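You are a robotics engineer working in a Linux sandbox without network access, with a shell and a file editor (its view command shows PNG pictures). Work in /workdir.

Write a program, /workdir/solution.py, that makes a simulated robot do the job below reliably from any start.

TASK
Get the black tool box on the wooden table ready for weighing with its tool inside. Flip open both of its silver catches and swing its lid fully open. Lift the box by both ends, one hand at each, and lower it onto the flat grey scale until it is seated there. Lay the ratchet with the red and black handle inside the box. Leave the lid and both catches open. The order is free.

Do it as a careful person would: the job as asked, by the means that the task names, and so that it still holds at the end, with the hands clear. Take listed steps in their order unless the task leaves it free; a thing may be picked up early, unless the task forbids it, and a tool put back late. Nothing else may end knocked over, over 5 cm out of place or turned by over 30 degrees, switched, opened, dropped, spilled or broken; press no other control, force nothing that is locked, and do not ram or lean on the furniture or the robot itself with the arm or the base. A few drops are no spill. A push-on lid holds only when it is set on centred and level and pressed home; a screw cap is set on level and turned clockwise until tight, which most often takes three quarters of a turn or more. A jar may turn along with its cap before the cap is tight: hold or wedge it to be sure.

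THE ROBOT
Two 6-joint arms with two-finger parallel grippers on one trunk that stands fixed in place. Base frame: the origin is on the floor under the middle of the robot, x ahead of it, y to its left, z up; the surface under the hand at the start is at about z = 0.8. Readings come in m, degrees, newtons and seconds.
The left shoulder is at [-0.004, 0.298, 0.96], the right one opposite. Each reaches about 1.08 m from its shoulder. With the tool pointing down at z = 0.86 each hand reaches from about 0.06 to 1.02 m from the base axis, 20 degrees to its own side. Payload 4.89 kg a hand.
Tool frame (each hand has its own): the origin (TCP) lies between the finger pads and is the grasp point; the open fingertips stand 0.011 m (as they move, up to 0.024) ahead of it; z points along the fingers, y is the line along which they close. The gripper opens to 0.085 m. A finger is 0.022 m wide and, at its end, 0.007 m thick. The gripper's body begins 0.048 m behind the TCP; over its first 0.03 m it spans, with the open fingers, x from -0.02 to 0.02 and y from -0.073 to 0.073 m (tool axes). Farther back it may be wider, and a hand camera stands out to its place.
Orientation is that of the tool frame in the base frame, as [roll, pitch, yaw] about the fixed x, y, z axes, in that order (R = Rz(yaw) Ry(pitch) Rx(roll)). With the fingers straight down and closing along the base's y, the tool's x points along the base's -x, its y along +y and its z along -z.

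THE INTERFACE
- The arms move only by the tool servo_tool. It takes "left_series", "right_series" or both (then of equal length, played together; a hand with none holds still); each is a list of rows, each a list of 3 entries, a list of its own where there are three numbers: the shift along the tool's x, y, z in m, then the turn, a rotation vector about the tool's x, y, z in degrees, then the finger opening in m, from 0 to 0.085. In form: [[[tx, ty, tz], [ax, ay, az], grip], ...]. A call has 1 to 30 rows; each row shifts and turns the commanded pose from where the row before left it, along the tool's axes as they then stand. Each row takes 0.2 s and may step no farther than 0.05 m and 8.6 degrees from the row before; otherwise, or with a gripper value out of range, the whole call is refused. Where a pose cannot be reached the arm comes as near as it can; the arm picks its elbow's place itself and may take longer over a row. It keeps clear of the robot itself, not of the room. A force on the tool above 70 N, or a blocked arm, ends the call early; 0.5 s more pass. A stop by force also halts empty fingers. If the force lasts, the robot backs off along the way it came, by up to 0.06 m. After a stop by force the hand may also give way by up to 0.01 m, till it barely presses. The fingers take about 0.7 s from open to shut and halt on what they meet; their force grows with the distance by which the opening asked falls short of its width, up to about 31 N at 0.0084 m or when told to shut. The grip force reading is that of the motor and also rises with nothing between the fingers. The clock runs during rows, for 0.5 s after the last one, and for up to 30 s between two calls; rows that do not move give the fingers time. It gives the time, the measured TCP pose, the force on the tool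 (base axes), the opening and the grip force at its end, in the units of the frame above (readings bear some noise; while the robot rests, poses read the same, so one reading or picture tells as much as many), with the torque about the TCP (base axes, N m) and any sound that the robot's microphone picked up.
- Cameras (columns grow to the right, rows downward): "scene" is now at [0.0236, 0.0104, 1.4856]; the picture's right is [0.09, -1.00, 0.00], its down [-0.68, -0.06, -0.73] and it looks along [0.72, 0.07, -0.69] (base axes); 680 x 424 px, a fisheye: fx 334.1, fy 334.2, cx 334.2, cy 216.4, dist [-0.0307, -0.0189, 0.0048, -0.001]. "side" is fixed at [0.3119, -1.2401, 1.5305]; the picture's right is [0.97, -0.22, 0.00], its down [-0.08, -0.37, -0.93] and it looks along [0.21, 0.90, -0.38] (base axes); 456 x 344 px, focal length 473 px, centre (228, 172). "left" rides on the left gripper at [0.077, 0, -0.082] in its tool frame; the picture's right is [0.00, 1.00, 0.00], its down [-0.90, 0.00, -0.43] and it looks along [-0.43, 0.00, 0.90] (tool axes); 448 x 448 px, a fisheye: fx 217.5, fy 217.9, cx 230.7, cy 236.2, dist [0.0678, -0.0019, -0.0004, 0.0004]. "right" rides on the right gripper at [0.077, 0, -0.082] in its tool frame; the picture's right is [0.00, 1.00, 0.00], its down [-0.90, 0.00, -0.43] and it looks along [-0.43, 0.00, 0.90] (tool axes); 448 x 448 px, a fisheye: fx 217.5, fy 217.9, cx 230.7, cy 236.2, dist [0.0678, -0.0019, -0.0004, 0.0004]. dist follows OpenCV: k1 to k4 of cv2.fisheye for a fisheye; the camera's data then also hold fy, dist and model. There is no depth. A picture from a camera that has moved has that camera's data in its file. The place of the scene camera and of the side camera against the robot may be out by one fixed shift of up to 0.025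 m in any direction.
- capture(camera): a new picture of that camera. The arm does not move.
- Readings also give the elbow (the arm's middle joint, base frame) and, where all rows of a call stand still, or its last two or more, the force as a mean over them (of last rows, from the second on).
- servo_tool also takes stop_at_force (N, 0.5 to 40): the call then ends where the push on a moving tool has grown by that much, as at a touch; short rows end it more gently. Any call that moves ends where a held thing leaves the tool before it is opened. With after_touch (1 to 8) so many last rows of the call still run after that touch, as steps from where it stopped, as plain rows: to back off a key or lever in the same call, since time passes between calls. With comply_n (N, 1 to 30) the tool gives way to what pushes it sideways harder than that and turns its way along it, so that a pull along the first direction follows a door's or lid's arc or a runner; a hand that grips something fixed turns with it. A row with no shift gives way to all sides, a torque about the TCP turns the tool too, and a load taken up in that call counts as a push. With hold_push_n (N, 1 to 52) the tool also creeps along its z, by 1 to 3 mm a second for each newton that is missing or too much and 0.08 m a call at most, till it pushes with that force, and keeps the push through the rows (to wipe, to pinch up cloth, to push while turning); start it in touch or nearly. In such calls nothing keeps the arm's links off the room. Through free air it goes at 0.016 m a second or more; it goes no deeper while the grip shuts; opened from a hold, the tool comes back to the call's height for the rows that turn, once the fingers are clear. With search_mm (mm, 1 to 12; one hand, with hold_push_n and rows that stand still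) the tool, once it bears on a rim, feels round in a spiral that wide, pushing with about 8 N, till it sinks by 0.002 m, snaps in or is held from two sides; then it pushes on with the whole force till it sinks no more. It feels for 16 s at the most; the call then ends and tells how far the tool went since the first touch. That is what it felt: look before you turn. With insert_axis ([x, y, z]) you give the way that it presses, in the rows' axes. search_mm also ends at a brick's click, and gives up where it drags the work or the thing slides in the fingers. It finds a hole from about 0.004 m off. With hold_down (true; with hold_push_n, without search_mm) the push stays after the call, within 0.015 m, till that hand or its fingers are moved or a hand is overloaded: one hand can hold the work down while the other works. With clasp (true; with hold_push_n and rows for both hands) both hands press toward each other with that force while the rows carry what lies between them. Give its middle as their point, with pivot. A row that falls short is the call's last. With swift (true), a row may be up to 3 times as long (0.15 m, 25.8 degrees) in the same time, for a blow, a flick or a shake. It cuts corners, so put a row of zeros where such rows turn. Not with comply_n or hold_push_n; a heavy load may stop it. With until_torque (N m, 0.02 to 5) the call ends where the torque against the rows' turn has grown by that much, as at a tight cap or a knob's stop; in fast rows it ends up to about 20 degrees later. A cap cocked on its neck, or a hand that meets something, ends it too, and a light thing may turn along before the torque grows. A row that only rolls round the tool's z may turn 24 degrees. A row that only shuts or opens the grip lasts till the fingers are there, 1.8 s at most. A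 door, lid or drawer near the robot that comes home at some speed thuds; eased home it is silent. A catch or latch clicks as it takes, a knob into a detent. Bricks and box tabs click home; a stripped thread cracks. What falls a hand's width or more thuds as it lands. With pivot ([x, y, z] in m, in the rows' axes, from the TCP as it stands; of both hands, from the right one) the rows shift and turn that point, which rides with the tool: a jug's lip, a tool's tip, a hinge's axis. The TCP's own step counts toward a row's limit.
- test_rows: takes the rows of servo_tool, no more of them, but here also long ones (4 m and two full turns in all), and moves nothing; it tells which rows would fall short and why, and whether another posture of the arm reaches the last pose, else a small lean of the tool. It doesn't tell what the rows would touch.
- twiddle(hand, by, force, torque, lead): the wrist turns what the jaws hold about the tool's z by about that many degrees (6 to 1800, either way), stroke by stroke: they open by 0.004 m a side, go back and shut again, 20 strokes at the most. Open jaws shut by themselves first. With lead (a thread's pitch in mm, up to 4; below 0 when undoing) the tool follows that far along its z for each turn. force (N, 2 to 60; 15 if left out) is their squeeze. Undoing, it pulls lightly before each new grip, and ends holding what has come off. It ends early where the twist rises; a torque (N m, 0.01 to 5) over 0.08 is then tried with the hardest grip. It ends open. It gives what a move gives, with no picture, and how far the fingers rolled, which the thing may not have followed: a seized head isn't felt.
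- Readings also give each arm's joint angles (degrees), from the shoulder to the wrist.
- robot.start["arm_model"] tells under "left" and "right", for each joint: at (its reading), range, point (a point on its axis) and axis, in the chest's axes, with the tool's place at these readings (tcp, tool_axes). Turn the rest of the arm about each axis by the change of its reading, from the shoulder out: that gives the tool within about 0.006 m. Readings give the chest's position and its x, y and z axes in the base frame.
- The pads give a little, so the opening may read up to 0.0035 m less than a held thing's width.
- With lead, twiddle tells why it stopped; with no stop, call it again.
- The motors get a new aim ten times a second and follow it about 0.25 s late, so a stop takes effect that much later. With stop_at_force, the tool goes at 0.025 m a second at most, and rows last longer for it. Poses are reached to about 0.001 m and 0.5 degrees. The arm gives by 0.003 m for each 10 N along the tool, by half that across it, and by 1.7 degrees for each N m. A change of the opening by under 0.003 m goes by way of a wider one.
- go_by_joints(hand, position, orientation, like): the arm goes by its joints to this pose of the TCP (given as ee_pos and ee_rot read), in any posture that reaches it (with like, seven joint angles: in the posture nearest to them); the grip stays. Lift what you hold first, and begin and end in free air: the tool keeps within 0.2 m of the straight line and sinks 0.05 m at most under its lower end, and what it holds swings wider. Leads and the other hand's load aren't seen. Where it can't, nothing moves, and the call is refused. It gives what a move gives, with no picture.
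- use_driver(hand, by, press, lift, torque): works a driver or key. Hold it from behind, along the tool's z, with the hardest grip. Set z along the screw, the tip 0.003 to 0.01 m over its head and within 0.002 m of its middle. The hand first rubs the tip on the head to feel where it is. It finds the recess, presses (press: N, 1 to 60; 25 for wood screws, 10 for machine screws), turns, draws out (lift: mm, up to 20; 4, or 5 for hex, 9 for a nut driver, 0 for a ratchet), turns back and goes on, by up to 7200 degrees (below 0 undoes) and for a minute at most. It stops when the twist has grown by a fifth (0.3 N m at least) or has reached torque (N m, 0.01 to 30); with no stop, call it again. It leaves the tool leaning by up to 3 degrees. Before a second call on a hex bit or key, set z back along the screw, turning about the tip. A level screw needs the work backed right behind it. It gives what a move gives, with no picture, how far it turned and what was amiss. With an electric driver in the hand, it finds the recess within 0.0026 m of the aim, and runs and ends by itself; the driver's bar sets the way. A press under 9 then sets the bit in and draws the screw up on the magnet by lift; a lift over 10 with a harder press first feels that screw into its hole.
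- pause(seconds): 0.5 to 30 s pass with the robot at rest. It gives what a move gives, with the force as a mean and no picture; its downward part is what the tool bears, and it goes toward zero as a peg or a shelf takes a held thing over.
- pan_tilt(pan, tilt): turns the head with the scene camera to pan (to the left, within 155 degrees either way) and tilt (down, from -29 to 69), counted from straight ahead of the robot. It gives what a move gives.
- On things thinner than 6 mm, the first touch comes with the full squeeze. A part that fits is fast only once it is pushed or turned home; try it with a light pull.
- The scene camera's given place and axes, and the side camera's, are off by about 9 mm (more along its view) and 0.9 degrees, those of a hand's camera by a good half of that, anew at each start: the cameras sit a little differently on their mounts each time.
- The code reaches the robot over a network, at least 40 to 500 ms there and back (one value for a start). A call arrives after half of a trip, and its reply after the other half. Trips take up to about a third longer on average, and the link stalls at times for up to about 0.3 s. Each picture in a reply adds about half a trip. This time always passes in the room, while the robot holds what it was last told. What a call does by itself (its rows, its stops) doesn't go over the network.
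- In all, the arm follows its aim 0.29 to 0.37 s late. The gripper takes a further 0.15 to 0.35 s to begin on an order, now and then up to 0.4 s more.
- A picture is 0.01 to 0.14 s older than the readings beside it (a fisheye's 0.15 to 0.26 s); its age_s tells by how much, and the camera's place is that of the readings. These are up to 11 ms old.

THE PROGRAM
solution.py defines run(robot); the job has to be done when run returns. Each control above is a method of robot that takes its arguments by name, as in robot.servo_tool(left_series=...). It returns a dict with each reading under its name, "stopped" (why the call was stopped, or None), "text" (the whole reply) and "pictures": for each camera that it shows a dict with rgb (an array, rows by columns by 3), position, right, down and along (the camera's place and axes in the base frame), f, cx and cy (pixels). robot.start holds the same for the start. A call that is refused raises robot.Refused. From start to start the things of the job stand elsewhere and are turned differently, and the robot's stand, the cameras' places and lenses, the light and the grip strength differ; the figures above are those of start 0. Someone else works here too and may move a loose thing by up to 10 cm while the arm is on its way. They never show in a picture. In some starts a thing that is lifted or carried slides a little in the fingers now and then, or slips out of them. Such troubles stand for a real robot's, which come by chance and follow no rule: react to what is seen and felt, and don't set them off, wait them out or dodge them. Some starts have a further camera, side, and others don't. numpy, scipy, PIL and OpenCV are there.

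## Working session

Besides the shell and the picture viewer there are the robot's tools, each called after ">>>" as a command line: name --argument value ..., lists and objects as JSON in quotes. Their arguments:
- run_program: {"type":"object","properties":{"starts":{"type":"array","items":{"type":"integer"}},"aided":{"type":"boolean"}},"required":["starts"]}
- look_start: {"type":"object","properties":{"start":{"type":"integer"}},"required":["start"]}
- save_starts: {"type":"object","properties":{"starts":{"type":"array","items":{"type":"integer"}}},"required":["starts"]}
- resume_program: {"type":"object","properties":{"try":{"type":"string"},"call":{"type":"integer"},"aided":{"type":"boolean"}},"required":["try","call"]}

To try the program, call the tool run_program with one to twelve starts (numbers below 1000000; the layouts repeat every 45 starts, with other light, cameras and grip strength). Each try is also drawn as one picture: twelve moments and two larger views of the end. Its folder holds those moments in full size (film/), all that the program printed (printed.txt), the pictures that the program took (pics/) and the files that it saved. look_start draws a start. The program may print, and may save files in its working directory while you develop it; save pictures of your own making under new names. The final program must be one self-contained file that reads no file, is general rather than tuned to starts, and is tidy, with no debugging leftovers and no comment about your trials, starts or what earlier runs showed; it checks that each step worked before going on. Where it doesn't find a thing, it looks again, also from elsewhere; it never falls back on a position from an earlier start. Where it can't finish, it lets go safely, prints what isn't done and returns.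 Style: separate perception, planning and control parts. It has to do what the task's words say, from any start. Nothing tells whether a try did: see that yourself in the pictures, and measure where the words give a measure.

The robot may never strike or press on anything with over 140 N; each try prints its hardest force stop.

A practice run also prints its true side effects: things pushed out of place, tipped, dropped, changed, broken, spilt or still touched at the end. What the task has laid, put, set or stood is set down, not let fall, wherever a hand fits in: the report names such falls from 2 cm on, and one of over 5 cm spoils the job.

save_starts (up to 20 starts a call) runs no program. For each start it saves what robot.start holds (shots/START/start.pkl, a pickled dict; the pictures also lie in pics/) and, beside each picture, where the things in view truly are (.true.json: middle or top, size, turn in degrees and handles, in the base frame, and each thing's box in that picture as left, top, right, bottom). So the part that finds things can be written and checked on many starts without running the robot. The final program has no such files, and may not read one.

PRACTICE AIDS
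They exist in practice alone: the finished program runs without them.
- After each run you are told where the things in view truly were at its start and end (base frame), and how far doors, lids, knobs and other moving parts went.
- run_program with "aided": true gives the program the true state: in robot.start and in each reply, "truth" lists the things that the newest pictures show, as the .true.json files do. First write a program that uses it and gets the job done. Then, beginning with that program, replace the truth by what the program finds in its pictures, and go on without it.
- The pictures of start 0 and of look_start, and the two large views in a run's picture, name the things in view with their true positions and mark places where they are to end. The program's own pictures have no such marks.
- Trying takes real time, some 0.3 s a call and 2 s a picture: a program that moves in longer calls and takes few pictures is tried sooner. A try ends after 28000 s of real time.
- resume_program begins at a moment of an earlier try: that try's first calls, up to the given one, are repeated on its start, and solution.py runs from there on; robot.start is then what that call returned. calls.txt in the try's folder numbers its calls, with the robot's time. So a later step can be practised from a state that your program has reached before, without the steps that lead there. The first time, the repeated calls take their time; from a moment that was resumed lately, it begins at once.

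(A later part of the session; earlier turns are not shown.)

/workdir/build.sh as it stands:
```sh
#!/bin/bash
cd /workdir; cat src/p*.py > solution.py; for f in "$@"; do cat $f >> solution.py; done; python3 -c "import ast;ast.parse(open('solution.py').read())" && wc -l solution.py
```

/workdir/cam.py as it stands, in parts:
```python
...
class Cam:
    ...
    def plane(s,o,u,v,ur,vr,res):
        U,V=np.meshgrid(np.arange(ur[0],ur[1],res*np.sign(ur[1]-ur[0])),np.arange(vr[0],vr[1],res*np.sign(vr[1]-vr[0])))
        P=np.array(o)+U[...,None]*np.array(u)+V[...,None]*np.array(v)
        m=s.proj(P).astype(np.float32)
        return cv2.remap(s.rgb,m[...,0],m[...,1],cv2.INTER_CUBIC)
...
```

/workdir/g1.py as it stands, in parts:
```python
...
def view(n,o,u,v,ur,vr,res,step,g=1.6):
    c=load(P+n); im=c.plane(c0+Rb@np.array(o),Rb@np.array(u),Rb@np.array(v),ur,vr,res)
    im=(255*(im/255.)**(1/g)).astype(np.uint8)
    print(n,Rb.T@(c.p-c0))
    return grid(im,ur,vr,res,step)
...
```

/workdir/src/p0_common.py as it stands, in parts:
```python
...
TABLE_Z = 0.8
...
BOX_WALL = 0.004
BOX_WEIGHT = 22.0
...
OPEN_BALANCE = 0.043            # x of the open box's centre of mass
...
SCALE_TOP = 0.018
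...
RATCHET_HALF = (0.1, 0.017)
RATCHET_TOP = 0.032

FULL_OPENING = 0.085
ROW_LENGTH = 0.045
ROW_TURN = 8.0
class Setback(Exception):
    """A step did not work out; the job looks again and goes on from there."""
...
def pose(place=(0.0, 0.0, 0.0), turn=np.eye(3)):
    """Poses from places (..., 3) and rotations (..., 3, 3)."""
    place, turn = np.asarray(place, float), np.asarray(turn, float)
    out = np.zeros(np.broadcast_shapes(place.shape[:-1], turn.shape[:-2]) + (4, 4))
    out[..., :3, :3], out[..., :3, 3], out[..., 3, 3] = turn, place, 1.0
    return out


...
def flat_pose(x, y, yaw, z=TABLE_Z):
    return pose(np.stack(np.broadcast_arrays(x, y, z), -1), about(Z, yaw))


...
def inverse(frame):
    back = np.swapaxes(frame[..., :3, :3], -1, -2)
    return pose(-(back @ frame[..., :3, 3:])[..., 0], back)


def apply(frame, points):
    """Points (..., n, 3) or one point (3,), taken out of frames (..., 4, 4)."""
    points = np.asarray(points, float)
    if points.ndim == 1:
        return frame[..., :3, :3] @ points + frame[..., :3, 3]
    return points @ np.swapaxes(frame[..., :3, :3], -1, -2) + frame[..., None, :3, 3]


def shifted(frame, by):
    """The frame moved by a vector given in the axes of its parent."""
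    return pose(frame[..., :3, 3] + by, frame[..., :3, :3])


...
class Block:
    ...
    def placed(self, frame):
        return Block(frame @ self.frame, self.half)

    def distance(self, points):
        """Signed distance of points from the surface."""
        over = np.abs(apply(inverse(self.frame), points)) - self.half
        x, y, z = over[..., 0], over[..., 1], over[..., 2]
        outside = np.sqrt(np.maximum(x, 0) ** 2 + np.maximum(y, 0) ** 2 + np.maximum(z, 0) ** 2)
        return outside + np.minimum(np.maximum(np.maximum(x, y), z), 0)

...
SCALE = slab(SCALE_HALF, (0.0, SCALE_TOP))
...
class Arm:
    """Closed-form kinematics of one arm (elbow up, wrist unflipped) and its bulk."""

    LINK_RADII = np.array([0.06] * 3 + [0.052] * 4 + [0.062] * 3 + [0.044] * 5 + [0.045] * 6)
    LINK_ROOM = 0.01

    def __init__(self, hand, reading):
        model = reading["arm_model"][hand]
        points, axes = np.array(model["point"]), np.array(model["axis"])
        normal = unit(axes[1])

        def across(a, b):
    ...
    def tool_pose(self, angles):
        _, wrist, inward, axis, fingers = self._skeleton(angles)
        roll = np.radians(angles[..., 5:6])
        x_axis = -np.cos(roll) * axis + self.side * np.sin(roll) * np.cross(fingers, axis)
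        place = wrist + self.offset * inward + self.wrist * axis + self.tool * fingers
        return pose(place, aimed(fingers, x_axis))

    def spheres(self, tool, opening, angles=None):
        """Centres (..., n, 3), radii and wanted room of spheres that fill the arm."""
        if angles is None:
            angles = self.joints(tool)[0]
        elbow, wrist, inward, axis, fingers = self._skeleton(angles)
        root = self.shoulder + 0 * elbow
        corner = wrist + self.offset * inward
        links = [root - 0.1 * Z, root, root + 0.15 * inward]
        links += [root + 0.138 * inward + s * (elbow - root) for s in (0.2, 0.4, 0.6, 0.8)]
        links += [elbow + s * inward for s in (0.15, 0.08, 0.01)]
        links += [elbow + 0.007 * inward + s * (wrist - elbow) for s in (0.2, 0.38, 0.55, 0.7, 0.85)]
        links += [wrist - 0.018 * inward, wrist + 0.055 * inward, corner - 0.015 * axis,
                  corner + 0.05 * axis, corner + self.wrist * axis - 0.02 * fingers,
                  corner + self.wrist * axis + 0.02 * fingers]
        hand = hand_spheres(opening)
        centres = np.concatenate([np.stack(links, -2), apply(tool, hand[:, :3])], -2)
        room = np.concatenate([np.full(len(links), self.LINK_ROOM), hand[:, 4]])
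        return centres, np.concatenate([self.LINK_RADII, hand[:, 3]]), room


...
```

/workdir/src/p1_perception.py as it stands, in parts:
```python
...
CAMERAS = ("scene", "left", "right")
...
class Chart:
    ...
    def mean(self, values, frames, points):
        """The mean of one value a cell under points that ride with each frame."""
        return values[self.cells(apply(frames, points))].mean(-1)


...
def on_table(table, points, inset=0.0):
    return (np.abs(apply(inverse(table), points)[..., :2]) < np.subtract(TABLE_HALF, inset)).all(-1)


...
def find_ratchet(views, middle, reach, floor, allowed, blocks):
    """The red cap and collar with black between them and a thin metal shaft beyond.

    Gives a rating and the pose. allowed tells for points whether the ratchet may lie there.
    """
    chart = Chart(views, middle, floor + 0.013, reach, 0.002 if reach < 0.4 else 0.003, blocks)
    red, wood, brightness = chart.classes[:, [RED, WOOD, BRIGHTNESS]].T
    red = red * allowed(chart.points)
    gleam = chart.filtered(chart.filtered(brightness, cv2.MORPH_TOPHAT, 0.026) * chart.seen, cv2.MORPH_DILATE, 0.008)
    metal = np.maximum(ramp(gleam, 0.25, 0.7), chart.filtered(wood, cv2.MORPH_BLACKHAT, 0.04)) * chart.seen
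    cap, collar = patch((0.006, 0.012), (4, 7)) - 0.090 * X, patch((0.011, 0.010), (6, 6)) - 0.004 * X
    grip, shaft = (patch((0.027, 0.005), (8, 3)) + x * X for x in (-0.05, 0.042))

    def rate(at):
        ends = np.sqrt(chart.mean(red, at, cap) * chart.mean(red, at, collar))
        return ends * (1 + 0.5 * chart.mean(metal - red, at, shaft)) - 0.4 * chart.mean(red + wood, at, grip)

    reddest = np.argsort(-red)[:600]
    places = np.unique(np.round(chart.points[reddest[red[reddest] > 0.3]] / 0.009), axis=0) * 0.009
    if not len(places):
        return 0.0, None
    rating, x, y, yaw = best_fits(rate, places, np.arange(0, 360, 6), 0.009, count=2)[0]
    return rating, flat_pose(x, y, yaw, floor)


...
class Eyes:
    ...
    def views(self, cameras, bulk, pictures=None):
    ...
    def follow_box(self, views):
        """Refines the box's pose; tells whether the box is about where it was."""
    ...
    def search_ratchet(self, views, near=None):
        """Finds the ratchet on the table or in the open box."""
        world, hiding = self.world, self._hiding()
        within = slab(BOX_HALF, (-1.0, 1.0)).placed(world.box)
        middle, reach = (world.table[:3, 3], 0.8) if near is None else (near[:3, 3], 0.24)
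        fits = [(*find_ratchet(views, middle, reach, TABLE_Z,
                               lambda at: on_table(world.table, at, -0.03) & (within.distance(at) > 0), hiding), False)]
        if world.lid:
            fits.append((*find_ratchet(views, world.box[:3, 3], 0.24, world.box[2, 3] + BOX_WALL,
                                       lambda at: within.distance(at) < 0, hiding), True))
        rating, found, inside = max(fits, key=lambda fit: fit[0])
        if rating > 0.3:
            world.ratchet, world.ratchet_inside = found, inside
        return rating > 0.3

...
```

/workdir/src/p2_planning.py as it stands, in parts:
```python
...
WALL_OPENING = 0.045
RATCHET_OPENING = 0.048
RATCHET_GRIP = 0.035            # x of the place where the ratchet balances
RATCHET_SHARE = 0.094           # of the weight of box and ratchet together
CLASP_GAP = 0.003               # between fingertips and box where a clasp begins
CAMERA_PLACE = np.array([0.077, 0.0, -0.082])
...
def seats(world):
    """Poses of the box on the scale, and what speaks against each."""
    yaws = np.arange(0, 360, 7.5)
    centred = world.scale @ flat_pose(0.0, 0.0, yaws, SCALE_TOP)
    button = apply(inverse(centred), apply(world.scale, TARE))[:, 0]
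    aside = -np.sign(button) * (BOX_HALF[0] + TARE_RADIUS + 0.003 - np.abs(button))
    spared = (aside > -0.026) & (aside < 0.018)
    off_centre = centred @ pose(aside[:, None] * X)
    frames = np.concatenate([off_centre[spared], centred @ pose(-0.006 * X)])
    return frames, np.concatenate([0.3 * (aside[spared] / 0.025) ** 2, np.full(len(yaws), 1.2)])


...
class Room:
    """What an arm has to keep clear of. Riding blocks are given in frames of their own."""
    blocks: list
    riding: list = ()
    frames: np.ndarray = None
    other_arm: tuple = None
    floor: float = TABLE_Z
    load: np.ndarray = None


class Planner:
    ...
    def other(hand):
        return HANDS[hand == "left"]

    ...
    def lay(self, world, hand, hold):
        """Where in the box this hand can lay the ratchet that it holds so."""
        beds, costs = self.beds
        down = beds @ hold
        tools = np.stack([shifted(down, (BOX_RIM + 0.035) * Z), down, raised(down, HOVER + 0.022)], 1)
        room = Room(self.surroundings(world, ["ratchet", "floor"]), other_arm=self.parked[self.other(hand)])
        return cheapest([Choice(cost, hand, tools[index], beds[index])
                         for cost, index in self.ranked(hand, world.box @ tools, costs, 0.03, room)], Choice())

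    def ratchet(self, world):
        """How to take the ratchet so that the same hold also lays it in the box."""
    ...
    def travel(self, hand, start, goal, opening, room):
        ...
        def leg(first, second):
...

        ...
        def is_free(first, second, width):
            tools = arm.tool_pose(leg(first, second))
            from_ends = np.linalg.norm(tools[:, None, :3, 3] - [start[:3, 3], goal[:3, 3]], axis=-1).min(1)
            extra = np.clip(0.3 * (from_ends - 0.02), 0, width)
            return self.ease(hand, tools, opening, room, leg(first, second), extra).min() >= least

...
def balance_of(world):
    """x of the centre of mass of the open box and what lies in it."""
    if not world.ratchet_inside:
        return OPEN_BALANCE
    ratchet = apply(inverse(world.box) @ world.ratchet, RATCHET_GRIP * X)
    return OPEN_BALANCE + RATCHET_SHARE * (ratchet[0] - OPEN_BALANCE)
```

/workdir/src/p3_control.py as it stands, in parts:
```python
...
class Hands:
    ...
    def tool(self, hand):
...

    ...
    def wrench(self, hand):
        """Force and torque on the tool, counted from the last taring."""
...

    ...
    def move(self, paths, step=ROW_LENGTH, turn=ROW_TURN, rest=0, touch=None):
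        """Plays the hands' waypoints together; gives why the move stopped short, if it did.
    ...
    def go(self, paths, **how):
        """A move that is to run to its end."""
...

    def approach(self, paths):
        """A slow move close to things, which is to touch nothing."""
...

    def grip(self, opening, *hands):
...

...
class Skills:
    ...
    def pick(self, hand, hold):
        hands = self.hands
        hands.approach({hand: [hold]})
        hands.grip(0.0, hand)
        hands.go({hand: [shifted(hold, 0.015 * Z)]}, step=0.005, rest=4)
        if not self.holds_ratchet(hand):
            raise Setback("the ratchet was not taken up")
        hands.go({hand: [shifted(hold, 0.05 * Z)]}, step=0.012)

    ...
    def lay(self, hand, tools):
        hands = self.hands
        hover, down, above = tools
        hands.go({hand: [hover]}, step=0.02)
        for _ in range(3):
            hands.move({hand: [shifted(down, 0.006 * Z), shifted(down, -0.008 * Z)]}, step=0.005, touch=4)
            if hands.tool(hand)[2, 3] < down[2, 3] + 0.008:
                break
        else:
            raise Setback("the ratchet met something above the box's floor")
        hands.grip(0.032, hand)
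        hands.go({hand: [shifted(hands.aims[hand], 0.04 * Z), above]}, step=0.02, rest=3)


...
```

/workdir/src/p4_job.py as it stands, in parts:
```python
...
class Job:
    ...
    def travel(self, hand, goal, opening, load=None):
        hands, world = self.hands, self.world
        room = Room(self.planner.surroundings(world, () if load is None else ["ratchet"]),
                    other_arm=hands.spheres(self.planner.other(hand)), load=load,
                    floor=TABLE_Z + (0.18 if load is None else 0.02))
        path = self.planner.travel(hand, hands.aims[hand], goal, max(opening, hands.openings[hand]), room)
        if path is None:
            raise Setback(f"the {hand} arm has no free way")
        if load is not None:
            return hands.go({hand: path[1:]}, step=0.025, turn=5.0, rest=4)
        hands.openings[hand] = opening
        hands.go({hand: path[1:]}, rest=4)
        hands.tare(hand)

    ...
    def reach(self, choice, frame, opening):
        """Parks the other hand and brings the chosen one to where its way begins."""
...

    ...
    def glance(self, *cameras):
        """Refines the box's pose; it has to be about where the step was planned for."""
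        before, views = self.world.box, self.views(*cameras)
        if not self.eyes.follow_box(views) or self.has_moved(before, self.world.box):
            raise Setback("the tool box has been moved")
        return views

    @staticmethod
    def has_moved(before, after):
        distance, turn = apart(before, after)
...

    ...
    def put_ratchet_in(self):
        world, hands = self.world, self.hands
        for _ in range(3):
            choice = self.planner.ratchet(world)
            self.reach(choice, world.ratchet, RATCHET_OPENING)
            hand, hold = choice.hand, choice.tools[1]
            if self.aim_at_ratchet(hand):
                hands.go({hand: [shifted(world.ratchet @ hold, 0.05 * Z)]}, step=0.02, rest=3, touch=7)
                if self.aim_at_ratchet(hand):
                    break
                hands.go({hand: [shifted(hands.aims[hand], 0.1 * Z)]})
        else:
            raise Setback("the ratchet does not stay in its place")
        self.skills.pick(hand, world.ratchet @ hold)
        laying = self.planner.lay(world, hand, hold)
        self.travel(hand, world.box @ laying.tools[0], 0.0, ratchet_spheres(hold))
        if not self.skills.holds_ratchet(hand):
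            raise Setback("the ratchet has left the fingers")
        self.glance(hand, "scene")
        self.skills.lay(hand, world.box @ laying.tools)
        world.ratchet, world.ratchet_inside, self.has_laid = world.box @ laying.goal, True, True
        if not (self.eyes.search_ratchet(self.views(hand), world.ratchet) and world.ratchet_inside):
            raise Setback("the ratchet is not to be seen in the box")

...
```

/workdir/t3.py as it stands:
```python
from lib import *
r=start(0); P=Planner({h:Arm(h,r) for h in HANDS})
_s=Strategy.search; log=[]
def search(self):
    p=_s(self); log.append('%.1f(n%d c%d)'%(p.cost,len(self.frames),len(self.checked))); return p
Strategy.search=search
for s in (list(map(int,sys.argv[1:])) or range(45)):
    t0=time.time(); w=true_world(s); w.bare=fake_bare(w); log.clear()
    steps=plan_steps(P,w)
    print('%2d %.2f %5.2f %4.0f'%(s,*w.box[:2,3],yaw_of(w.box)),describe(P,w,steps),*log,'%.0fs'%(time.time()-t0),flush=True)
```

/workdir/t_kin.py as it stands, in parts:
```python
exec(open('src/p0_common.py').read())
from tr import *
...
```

View /workdir/pics/a.png

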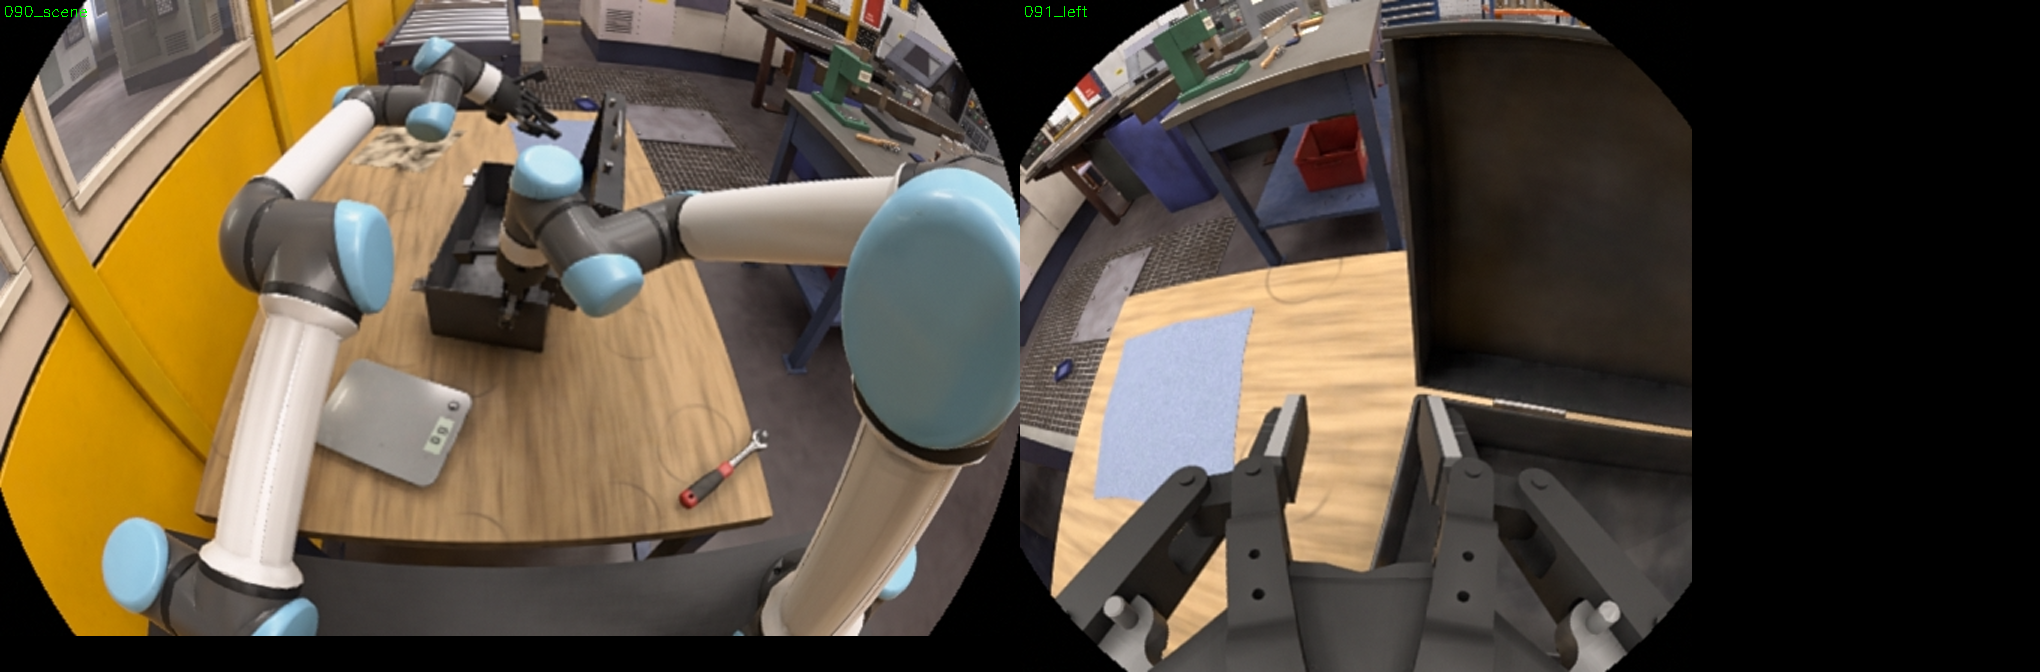

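```bash
cd /workdir; cp -r src /tmp/src_w4; python3 - <<'E'
import re
def sub(f,a,b,n=1):
    s=open(f).read(); assert s.count(a)==n,(f,a,s.count(a)); open(f,'w').write(s.replace(a,b))
p0,p1,p2,p3,p4=['src/p0_common.py','src/p1_perception.py','src/p2_planning.py','src/p3_control.py','src/p4_job.py']
# forearm end
sub(p0,"[0.044] * 5 + [0.045] * 6","[0.044] * 6 + [0.045] * 6")
sub(p0,"(0.2, 0.38, 0.55, 0.7, 0.85)]","(0.2, 0.38, 0.55, 0.7, 0.85, 1.07)]")
sub(p0,"RATCHET_TOP = 0.032\n","RATCHET_TOP = 0.032\nRATCHET_GRIP = 0.035            # x of the place where it balances\nRATCHET_WEIGHT = 2.3\n")
sub(p2,"RATCHET_GRIP = 0.035            # x of the place where the ratchet balances\nRATCHET_SHARE = 0.094           # of the weight of box and ratchet together\n","")
sub(p2,"return OPEN_BALANCE + RATCHET_SHARE * (ratchet[0] - OPEN_BALANCE)","return np.average([OPEN_BALANCE, ratchet[0]], weights=[BOX_WEIGHT, RATCHET_WEIGHT])")
# ratchet bias
sub(p1,"""    return rating, flat_pose(x, y, yaw, floor)
""","""    found = flat_pose(x, y, yaw, floor)
    # The bounds of the colours lie on top of the handle, above the charted plane.
    eye = min((apply(inverse(found), view.eye[:3, 3]) - grip.mean(0) for view in views), key=np.linalg.norm)
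    return rating, found @ pose((0.003 + 0.0085 * np.clip(eye[0] / eye[2], -1.5, 1.5)) * X)
""")
sub(p1,'''        fits = [(*find_ratchet(views, middle, reach, TABLE_Z,
                               lambda at: on_table(world.table, at, -0.03) & (within.distance(at) > 0), hiding), False)]
        if world.lid:
            fits.append((*find_ratchet(views, world.box[:3, 3], 0.24, world.box[2, 3] + BOX_WALL,
                                       lambda at: within.distance(at) < 0, hiding), True))
        rating, found, inside = max(fits, key=lambda fit: fit[0])
        if rating > 0.3:
''','''
        def outside(points):
            return on_table(world.table, points, -0.03) & (within.distance(points) > 0)

        rating, found = find_ratchet(views, middle, reach, TABLE_Z, outside, hiding)
        if rating > 0.3 and SCALE.placed(world.scale).distance(apply(found, (RATCHET_GRIP, 0.0, 0.009))) < 0:
            rating, found = find_ratchet(views, found[:3, 3], 0.24, TABLE_Z + SCALE_TOP, outside, hiding)
        fits = [(rating, found, False)]
        if world.lid:
            fits.append((*find_ratchet(views, world.box[:3, 3], 0.24, world.box[2, 3] + BOX_WALL,
                                       lambda at: within.distance(at) < 0, hiding), True))
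        rating, found, inside = max(fits, key=lambda fit: fit[0])
        if rating > 0.3:
''')
sub(p1,'"""Finds the ratchet on the table or in the open box."""','"""Finds the ratchet on the table, on the scale or in the open box."""')
# narrower jaws round the ratchet
sub(p2,"RATCHET_OPENING = 0.048\n","RATCHET_OPENING = 0.032\nLOOKING_OPENING = 0.048         # lets the hand's camera see the ratchet between the fingers\n")
sub(p2,"world.box @ tools, costs, 0.03, room)","world.box @ tools, costs, RATCHET_OPENING, room)")
sub(p4,"self.reach(choice, world.ratchet, RATCHET_OPENING)","self.reach(choice, world.ratchet, LOOKING_OPENING)")
sub(p3,"""        hands.approach({hand: [hold]})
        hands.grip(0.0, hand)
        hands.go({hand: [shifted(hold, 0.015""","""        hands.grip(RATCHET_OPENING, hand)
        hands.approach({hand: [hold]})
        hands.grip(0.0, hand)
        hands.go({hand: [shifted(hold, 0.015""")
sub(p3,"""        for _ in range(3):
            hands.move({hand: [shifted(down, 0.006 * Z), shifted(down, -0.008 * Z)]}, step=0.005, touch=4)
            if hands.tool(hand)[2, 3] < down[2, 3] + 0.008:
                break
        else:
            raise Setback("the ratchet met something above the box's floor")
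        hands.grip(0.032, hand)
        hands.go({hand: [shifted(hands.aims[hand], 0.04 * Z), above]}, step=0.02, rest=3)
""","""        if not self.set_down(hand, down):
            raise Setback("the ratchet met something above the box's floor")
        hands.grip(RATCHET_OPENING, hand)
        hands.go({hand: [shifted(hands.aims[hand], 0.04 * Z), above]}, step=0.02, rest=3)

    def set_down(self, hand, down):
        \"\"\"Lowers the held ratchet till it lies flat at about this tool pose; tells whether it does.\"\"\"
        hands = self.hands
        for _ in range(4):
            hands.move({hand: [shifted(down, -0.008 * Z)]}, step=0.005, touch=4)
            if hands.tool(hand)[2, 3] < down[2, 3] + 0.008:
                return True
            self._swing_flat(hand, down)
        return False

    def _swing_flat(self, hand, down):
        \"\"\"A ratchet that hangs aslant stands on one end: feels for that end and swings down about it.\"\"\"
        hands = self.hands
        hands.move({hand: [shifted(hands.aims[hand], -0.002 * Z)]}, rest=4)
        force, torque = np.split(hands.wrench(hand), 2)
        support, height = force[2] + RATCHET_WEIGHT, hands.tool(hand)[2, 3] - down[2, 3]
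        if support < 4:
            return
        along = np.cross(down[:3, 1], Z)
        foot = -(torque @ down[:3, 1] + (height + 0.015) * force @ along) / support
        length = np.clip(np.hypot(foot, height), 0.05, 0.14)
        angles = np.linspace(np.arcsin(min(height / length, 1.0)), 0.1, 8)[:, None]
        arc = shifted(down, length * (np.sign(foot) * (1 - np.cos(angles)) * along + np.sin(angles) * Z))
        over = [shifted(tool, 0.01 * Z) for tool in (hands.aims[hand], arc[0])]
        hands.move({hand: [*over, *arc]}, step=0.005, touch=12)
""")
# tare button
sub(p2,"np.full(len(yaws), 1.2)","np.full(len(yaws), 3.0)")
# loaded travel stays over the table
sub(p2,"    load: np.ndarray = None\n","    load: np.ndarray = None     # spheres in the tool's frame\n    table: np.ndarray = None    # a load stays above it\n")
sub(p2,"""            tools = arm.tool_pose(leg(first, second))
""","""            tools = arm.tool_pose(leg(first, second))
            if width and room.load is not None and not on_table(room.table, tools[:, :3, 3]).all():
                return False
""")
sub(p4,"other_arm=hands.spheres(self.planner.other(hand)), load=load,","other_arm=hands.spheres(self.planner.other(hand)), load=load, table=world.table,")
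# glance falls back on the other cameras
sub(p4,"""        before, views = self.world.box, self.views(*cameras)
        if not self.eyes.follow_box(views) or self.has_moved(before, self.world.box):
            raise""","""        before, views = self.world.box, self.views(*cameras)
        found = self.eyes.follow_box(views)
        if not found and len(cameras) < len(CAMERAS):
            views += self.views(*(camera for camera in CAMERAS if camera not in cameras))
            found = self.eyes.follow_box(views)
        if not found or self.has_moved(before, self.world.box):
            raise""")
E
./build.sh dev.py; (timeout 570 python3 t3.py 0 1 2 3 4 5 6 7 8 9 10 11 12 13 14 15 16 17 19 20 21 22 > o1.txt 2>&1 &  timeout 570 python3 t3.py 23 24 25 26 27 28 29 30 31 32 33 34 35 37 38 39 40 41 42 43 44 > o2.txt 2>&1; wait); cat o1.txt o2.txt | cut -c1-250
```

```text
2251 solution.py
 0 0.88  0.01  151 clasp[3.0 L-30,18R-0,-28→0.36,-0.05,180] open[0.0 0.0 0.3@103] pinch[1.6 L30,0R30,0→S 0.58,0.17,156] rat[0.0] 10.6(n63 c34) 5.9(n528 c74) 18s
 1 0.75  0.27   59 SLIDE[7.3 L0,0R18,-0→0.71,0.10,30] open[0.0 0.0 0.4@103] rat[0.0] pinch[1.8 L40,0R20,0→S 0.39,0.22,97] inf(n63 c123) 9.7(n851 c264) inf(n434 c723) 66s
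 2 0.68  0.31  144 clasp[2.6 L0,0R-0,-28→0.56,0.15,-150] open[0.0 0.0 0.3@103] pinch[1.6 L10,0R30,0→S 0.32,0.10,-101] rat[0.8] 6.4(n63 c30) 6.3(n814 c141) 30s
 3 0.83  0.15   32 open[0.0 0.0 1.1@103] rat[0.0] pinch[2.4 L40,0R40,0→S 0.46,0.09,90] 3.6(n63 c5) 1s
 4 0.90  0.06   33 open[0.0 0.1 2.2@95] pinch[1.8 L0,0R50,0→S 0.52,0.19,50] rat[0.0] 4.7(n63 c5) 2s
 5 0.74 -0.01 -102 open[0.4 0.0 1.1@103] pinch[4.7 L50,20R30,-10→0.66,0.05,-30] rat[0.4] pinch[1.4 L0,0R0,10→S 0.37,0.20,-51] 11.7(n63 c63) 9.2(n1078 c151) 7.1(n844 c217) 46s
 6 0.63  0.21   -4 open[0.0 0.0 0.3@103] rat[0.0] pinch[1.0 L0,0R0,0→S 0.34,0.17,-28] 1.7(n63 c3) 1s
 7 0.79  0.12    6 open[0.0 0.0 0.9@103] pinch[1.0 L0,0R10,0→0.76,0.05,0] rat[0.0] pinch[4.7 L0,10R-20,20→S 0.48,0.43,-71] inf(n63 c5) 7.7(n501 c73) 5.9(n488 c49) 16s
 8 0.93 -0.17   85 SLIDE[6.3 L-21,-28R18,-0→0.81,-0.05,30] open[0.0 0.0 1.2@103] rat[0.2] pinch[6.9 L30,-20R30,20→S 0.96,0.18,-9] inf(n63 c0) 18.3(n111 c62) inf(n63 c0) 4s
 9 0.89  0.16 -162 clasp[1.9 L0,18R-30,-18→0.36,0.15,180] open[0.0 0.0 0.3@103] rat[0.4] pinch[1.5 L20,0R20,0→S 0.61,0.13,-142] 7.8(n63 c14) 5.1(n205 c20) 7s
10 0.66  0.14 -177 clasp[2.5 L0,0R-0,-28→0.61,-0.05,120] open[0.0 0.0 0.3@103] rat[0.0] pinch[2.2 L10,10R0,0→S 0.32,0.07,168] 8.8(n63 c6) 5.6(n1486 c166) 43s
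11 0.81  0.24  -90 SLIDE[6.7 L0,0R-21,28→0.81,0.05,-30] open[0.0 0.0 1.2@103] rat[0.2] pinch[1.4 L30,0R0,0→S 0.42,0.19,-1] inf(n63 c5) 10.4(n263 c38) 10s
12 0.67 -0.18   -6 open[0.0 0.0 0.3@103] rat[0.2] pinch[1.0 L0,0R0,0→S 0.35,-0.18,-10] 1.9(n63 c3) 1s
13 0.82  0.10 -153 clasp[2.6 L0,0R-30,-28→0.61,0.35,150] open[0.0 0.0 1.4@103] rat[0.4] pinch[1.5 L30,0R0,0→S 0.41,0.03,146] 9.4(n63 c31) 6.8(n982 c197) 44s
14 0.94  0.16   19 clasp[2.6 L-0,-28R60,28→0.66,0.10,15] open[0.0 0.0 0.4@103] rat[0.0] pinch[1.4 L0,0R0,10→S 0.67,0.46,-47] 8.8(n63 c12) 4.9(n254 c54) 11s
15 0.95  0.30  177 clasp[2.2 L-30,28R-30,-28→0.41,0.10,150] open[0.0 0.0 0.8@103] rat[0.1] pinch[1.2 L20,0R0,0→S 0.63,0.37,178] 10.1(n63 c27) 5.8(n161 c23) 12s
16 0.86 -0.00   -2 open[0.0 0.0 2.4@86] rat[0.4] pinch[1.1 L10,0R10,0→S 0.59,-0.10,12] 4.2(n63 c3) 2s
17 0.92 -0.11   76 SLIDE[6.3 L-21,-28R18,-0→0.81,-0.05,30] open[0.0 0.0 1.2@103] rat[0.2] pinch[2.2 L20,10R20,10→S 0.91,0.20,-14] inf(n63 c0) 10.3(n111 c16) inf(n63 c0) 4s
19 0.91  0.25   -2 open[0.0 0.0 1.7@95] pinch[2.3 L20,10R50,0→0.41,0.10,0] rat[0.0] pinch[4.0 L-10,20R0,0→S 0.57,0.39,-24] inf(n63 c8) inf(n63 c8) 7.0(n496 c27) 5s
20 0.86  0.12   -5 open[0.0 0.0 1.7@95] rat[0.2] pinch[1.3 L10,0R20,0→S 0.51,0.23,32] 3.4(n63 c3) 2s
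21 0.84  0.09 -170 clasp[1.8 L-15,18R-15,-28→S 0.57,0.02,115] open[0.0 0.0 0.3@103] rat[0.0] 5.5(n63 c10) 1s
22 0.89 -0.05   12 open[0.0 0.0 2.4@86] pinch[1.3 L10,0R20,0→S 0.60,0.08,49] rat[0.0] 4.3(n63 c5) 2s
23 0.69  0.04   85 open[0.0 0.1 0.8@103] rat[0.0] pinch[2.5 L30,10R30,-10→S 0.33,0.10,88] 3.5(n63 c4) 2s
24 0.86  0.19   -5 open[0.0 0.0 1.5@95] rat[0.0] pinch[1.5 L20,0R20,0→S 0.48,0.26,21] 3.2(n63 c4) 2s
25 0.90  0.30   95 SLIDE[6.4 L0,0R29,-13→0.71,0.05,60] open[0.0 0.0 0.4@103] rat[0.0] pinch[1.3 L0,0R30,0→S 0.48,0.26,80] inf(n63 c0) 8.8(n589 c16) 6s
26 0.89  0.16   18 clasp[2.8 L0,0R30,18→S 0.54,0.24,29] open[0.0 0.0 0.3@103] rat[0.0] 5.6(n63 c21) 2s
27 0.85  0.07 -154 clasp[1.9 L0,18R-30,-18→0.56,0.00,-150] open[0.0 0.0 0.5@103] pinch[2.8 L30,0R40,0→S 0.51,0.33,100] rat[0.5] inf(n63 c20) 9.6(n854 c135) 21s
28 0.90  0.29  -29 open[0.1 0.0 1.5@95] rat[0.0] pinch[2.3 L30,10R20,10→S 0.50,0.24,-51] 4.1(n63 c5) 1s
29 0.72 -0.12  -68 open[0.0 0.0 0.3@103] pinch[1.9 L50,0R0,0→S 0.30,0.03,-39] rat[1.6] 4.4(n63 c12) 1s
30 0.84  0.25   29 clasp[4.4 L30,-10R45,28→0.71,0.20,15] open[0.0 0.0 0.4@103] pinch[1.0 L0,0R10,0→S 0.48,0.07,-12] rat[0.4] 6.8(n63 c15) 6.6(n239 c66) 6s
31 0.68  0.17    0 open[0.0 0.0 0.4@103] rat[0.0] pinch[1.0 L0,0R0,0→S 0.42,0.07,-52] 2.0(n63 c3) 1s
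32 0.87  0.04  -18 open[0.0 0.0 1.7@95] pinch[1.2 L20,0R0,0→S 0.51,0.11,48] rat[0.0] 3.8(n63 c5) 2s
33 0.81  0.05  161 clasp[1.8 L-15,18R-0,-18→S 0.38,0.08,113] open[0.0 0.0 0.3@103] rat[0.0] 5.5(n63 c9) 2s
34 0.74  0.18   21 open[0.0 0.0 0.4@103] pinch[1.3 L10,0R20,0→S 0.41,0.25,12] rat[0.4] 2.3(n63 c11) 1s
35 0.84 -0.08    2 open[0.0 0.0 1.7@95] rat[0.1] pinch[1.0 L10,0R0,0→S 0.55,0.02,44] 3.2(n63 c3) 2s
37 0.81  0.09   86 SLIDE[6.0 L-28,0R18,-0→0.71,-0.10,60] open[0.0 0.0 0.4@103] rat[0.0] pinch[1.4 L-10,0R10,0→S 0.46,0.17,88] inf(n63 c0) 8.6(n523 c28) inf(n63 c0) 11s
38 0.70  0.15  158 open[0.1 0.6 2.4@103] rat[0.1] pinch[1.4 L20,0R20,0→S 0.34,-0.02,-162] 5.2(n63 c4) 3s
39 0.76  0.13   13 open[0.0 0.0 0.8@103] pinch[1.0 L0,0R10,0→S 0.45,-0.04,32] rat[0.0] 2.5(n63 c5) 1s
40 0.73 -0.07   27 open[0.0 0.0 0.8@103] rat[0.0] pinch[1.0 L0,0R0,0→S 0.38,0.09,60] 2.4(n63 c3) 1s
41 0.71  0.07  114 SLIDE[6.0 L-28,0R18,-0→0.66,0.15,30] open[0.0 0.0 0.3@103] rat[0.0] pinch[1.0 L0,0R10,0→S 0.29,0.13,-6] 9.9(n63 c64) 7.8(n1164 c304) inf(n555 c708) 79s
42 0.91  0.28  -18 open[0.0 0.0 1.7@95] pinch[3.3 L20,10R20,20→S 0.55,0.18,45] rat[0.0] 5.4(n63 c20) 3s
43 0.91  0.30   21 clasp[5.2 L30,-10R60,28→0.71,0.10,-30] open[0.0 0.0 0.4@103] rat[0.0] pinch[1.8 L0,10R0,10→S 0.57,0.43,-52] inf(n63 c15) 7.7(n425 c118) inf(n63 c0) 20s
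44 0.90  0.23  144 SLIDE[7.3 L-28,0R33,-55→0.86,0.10,150] clasp[2.1 L-30,18R-0,-28→S 0.56,-0.01,118] open[0.0 0.0 0.3@103] rat[0.0] inf(n63 c0) 12.9(n291 c67) 7s
```

```bash
cd /workdir; ./build.sh dev.py; grep -n "_swing_flat\|LOOKING_OPENING\|room.table" solution.py; ps aux | grep -c "t3.py"
```

```text
2251 solution.py
1008:LOOKING_OPENING = 0.048         # lets the hand's camera see the ratchet between the fingers
1382:            if width and room.load is not None and not on_table(room.table, tools[:, :3, 3]).all():
1777:            self._swing_flat(hand, down)
1780:    def _swing_flat(self, hand, down):
2054:            self.reach(choice, world.ratchet, LOOKING_OPENING)
1
```

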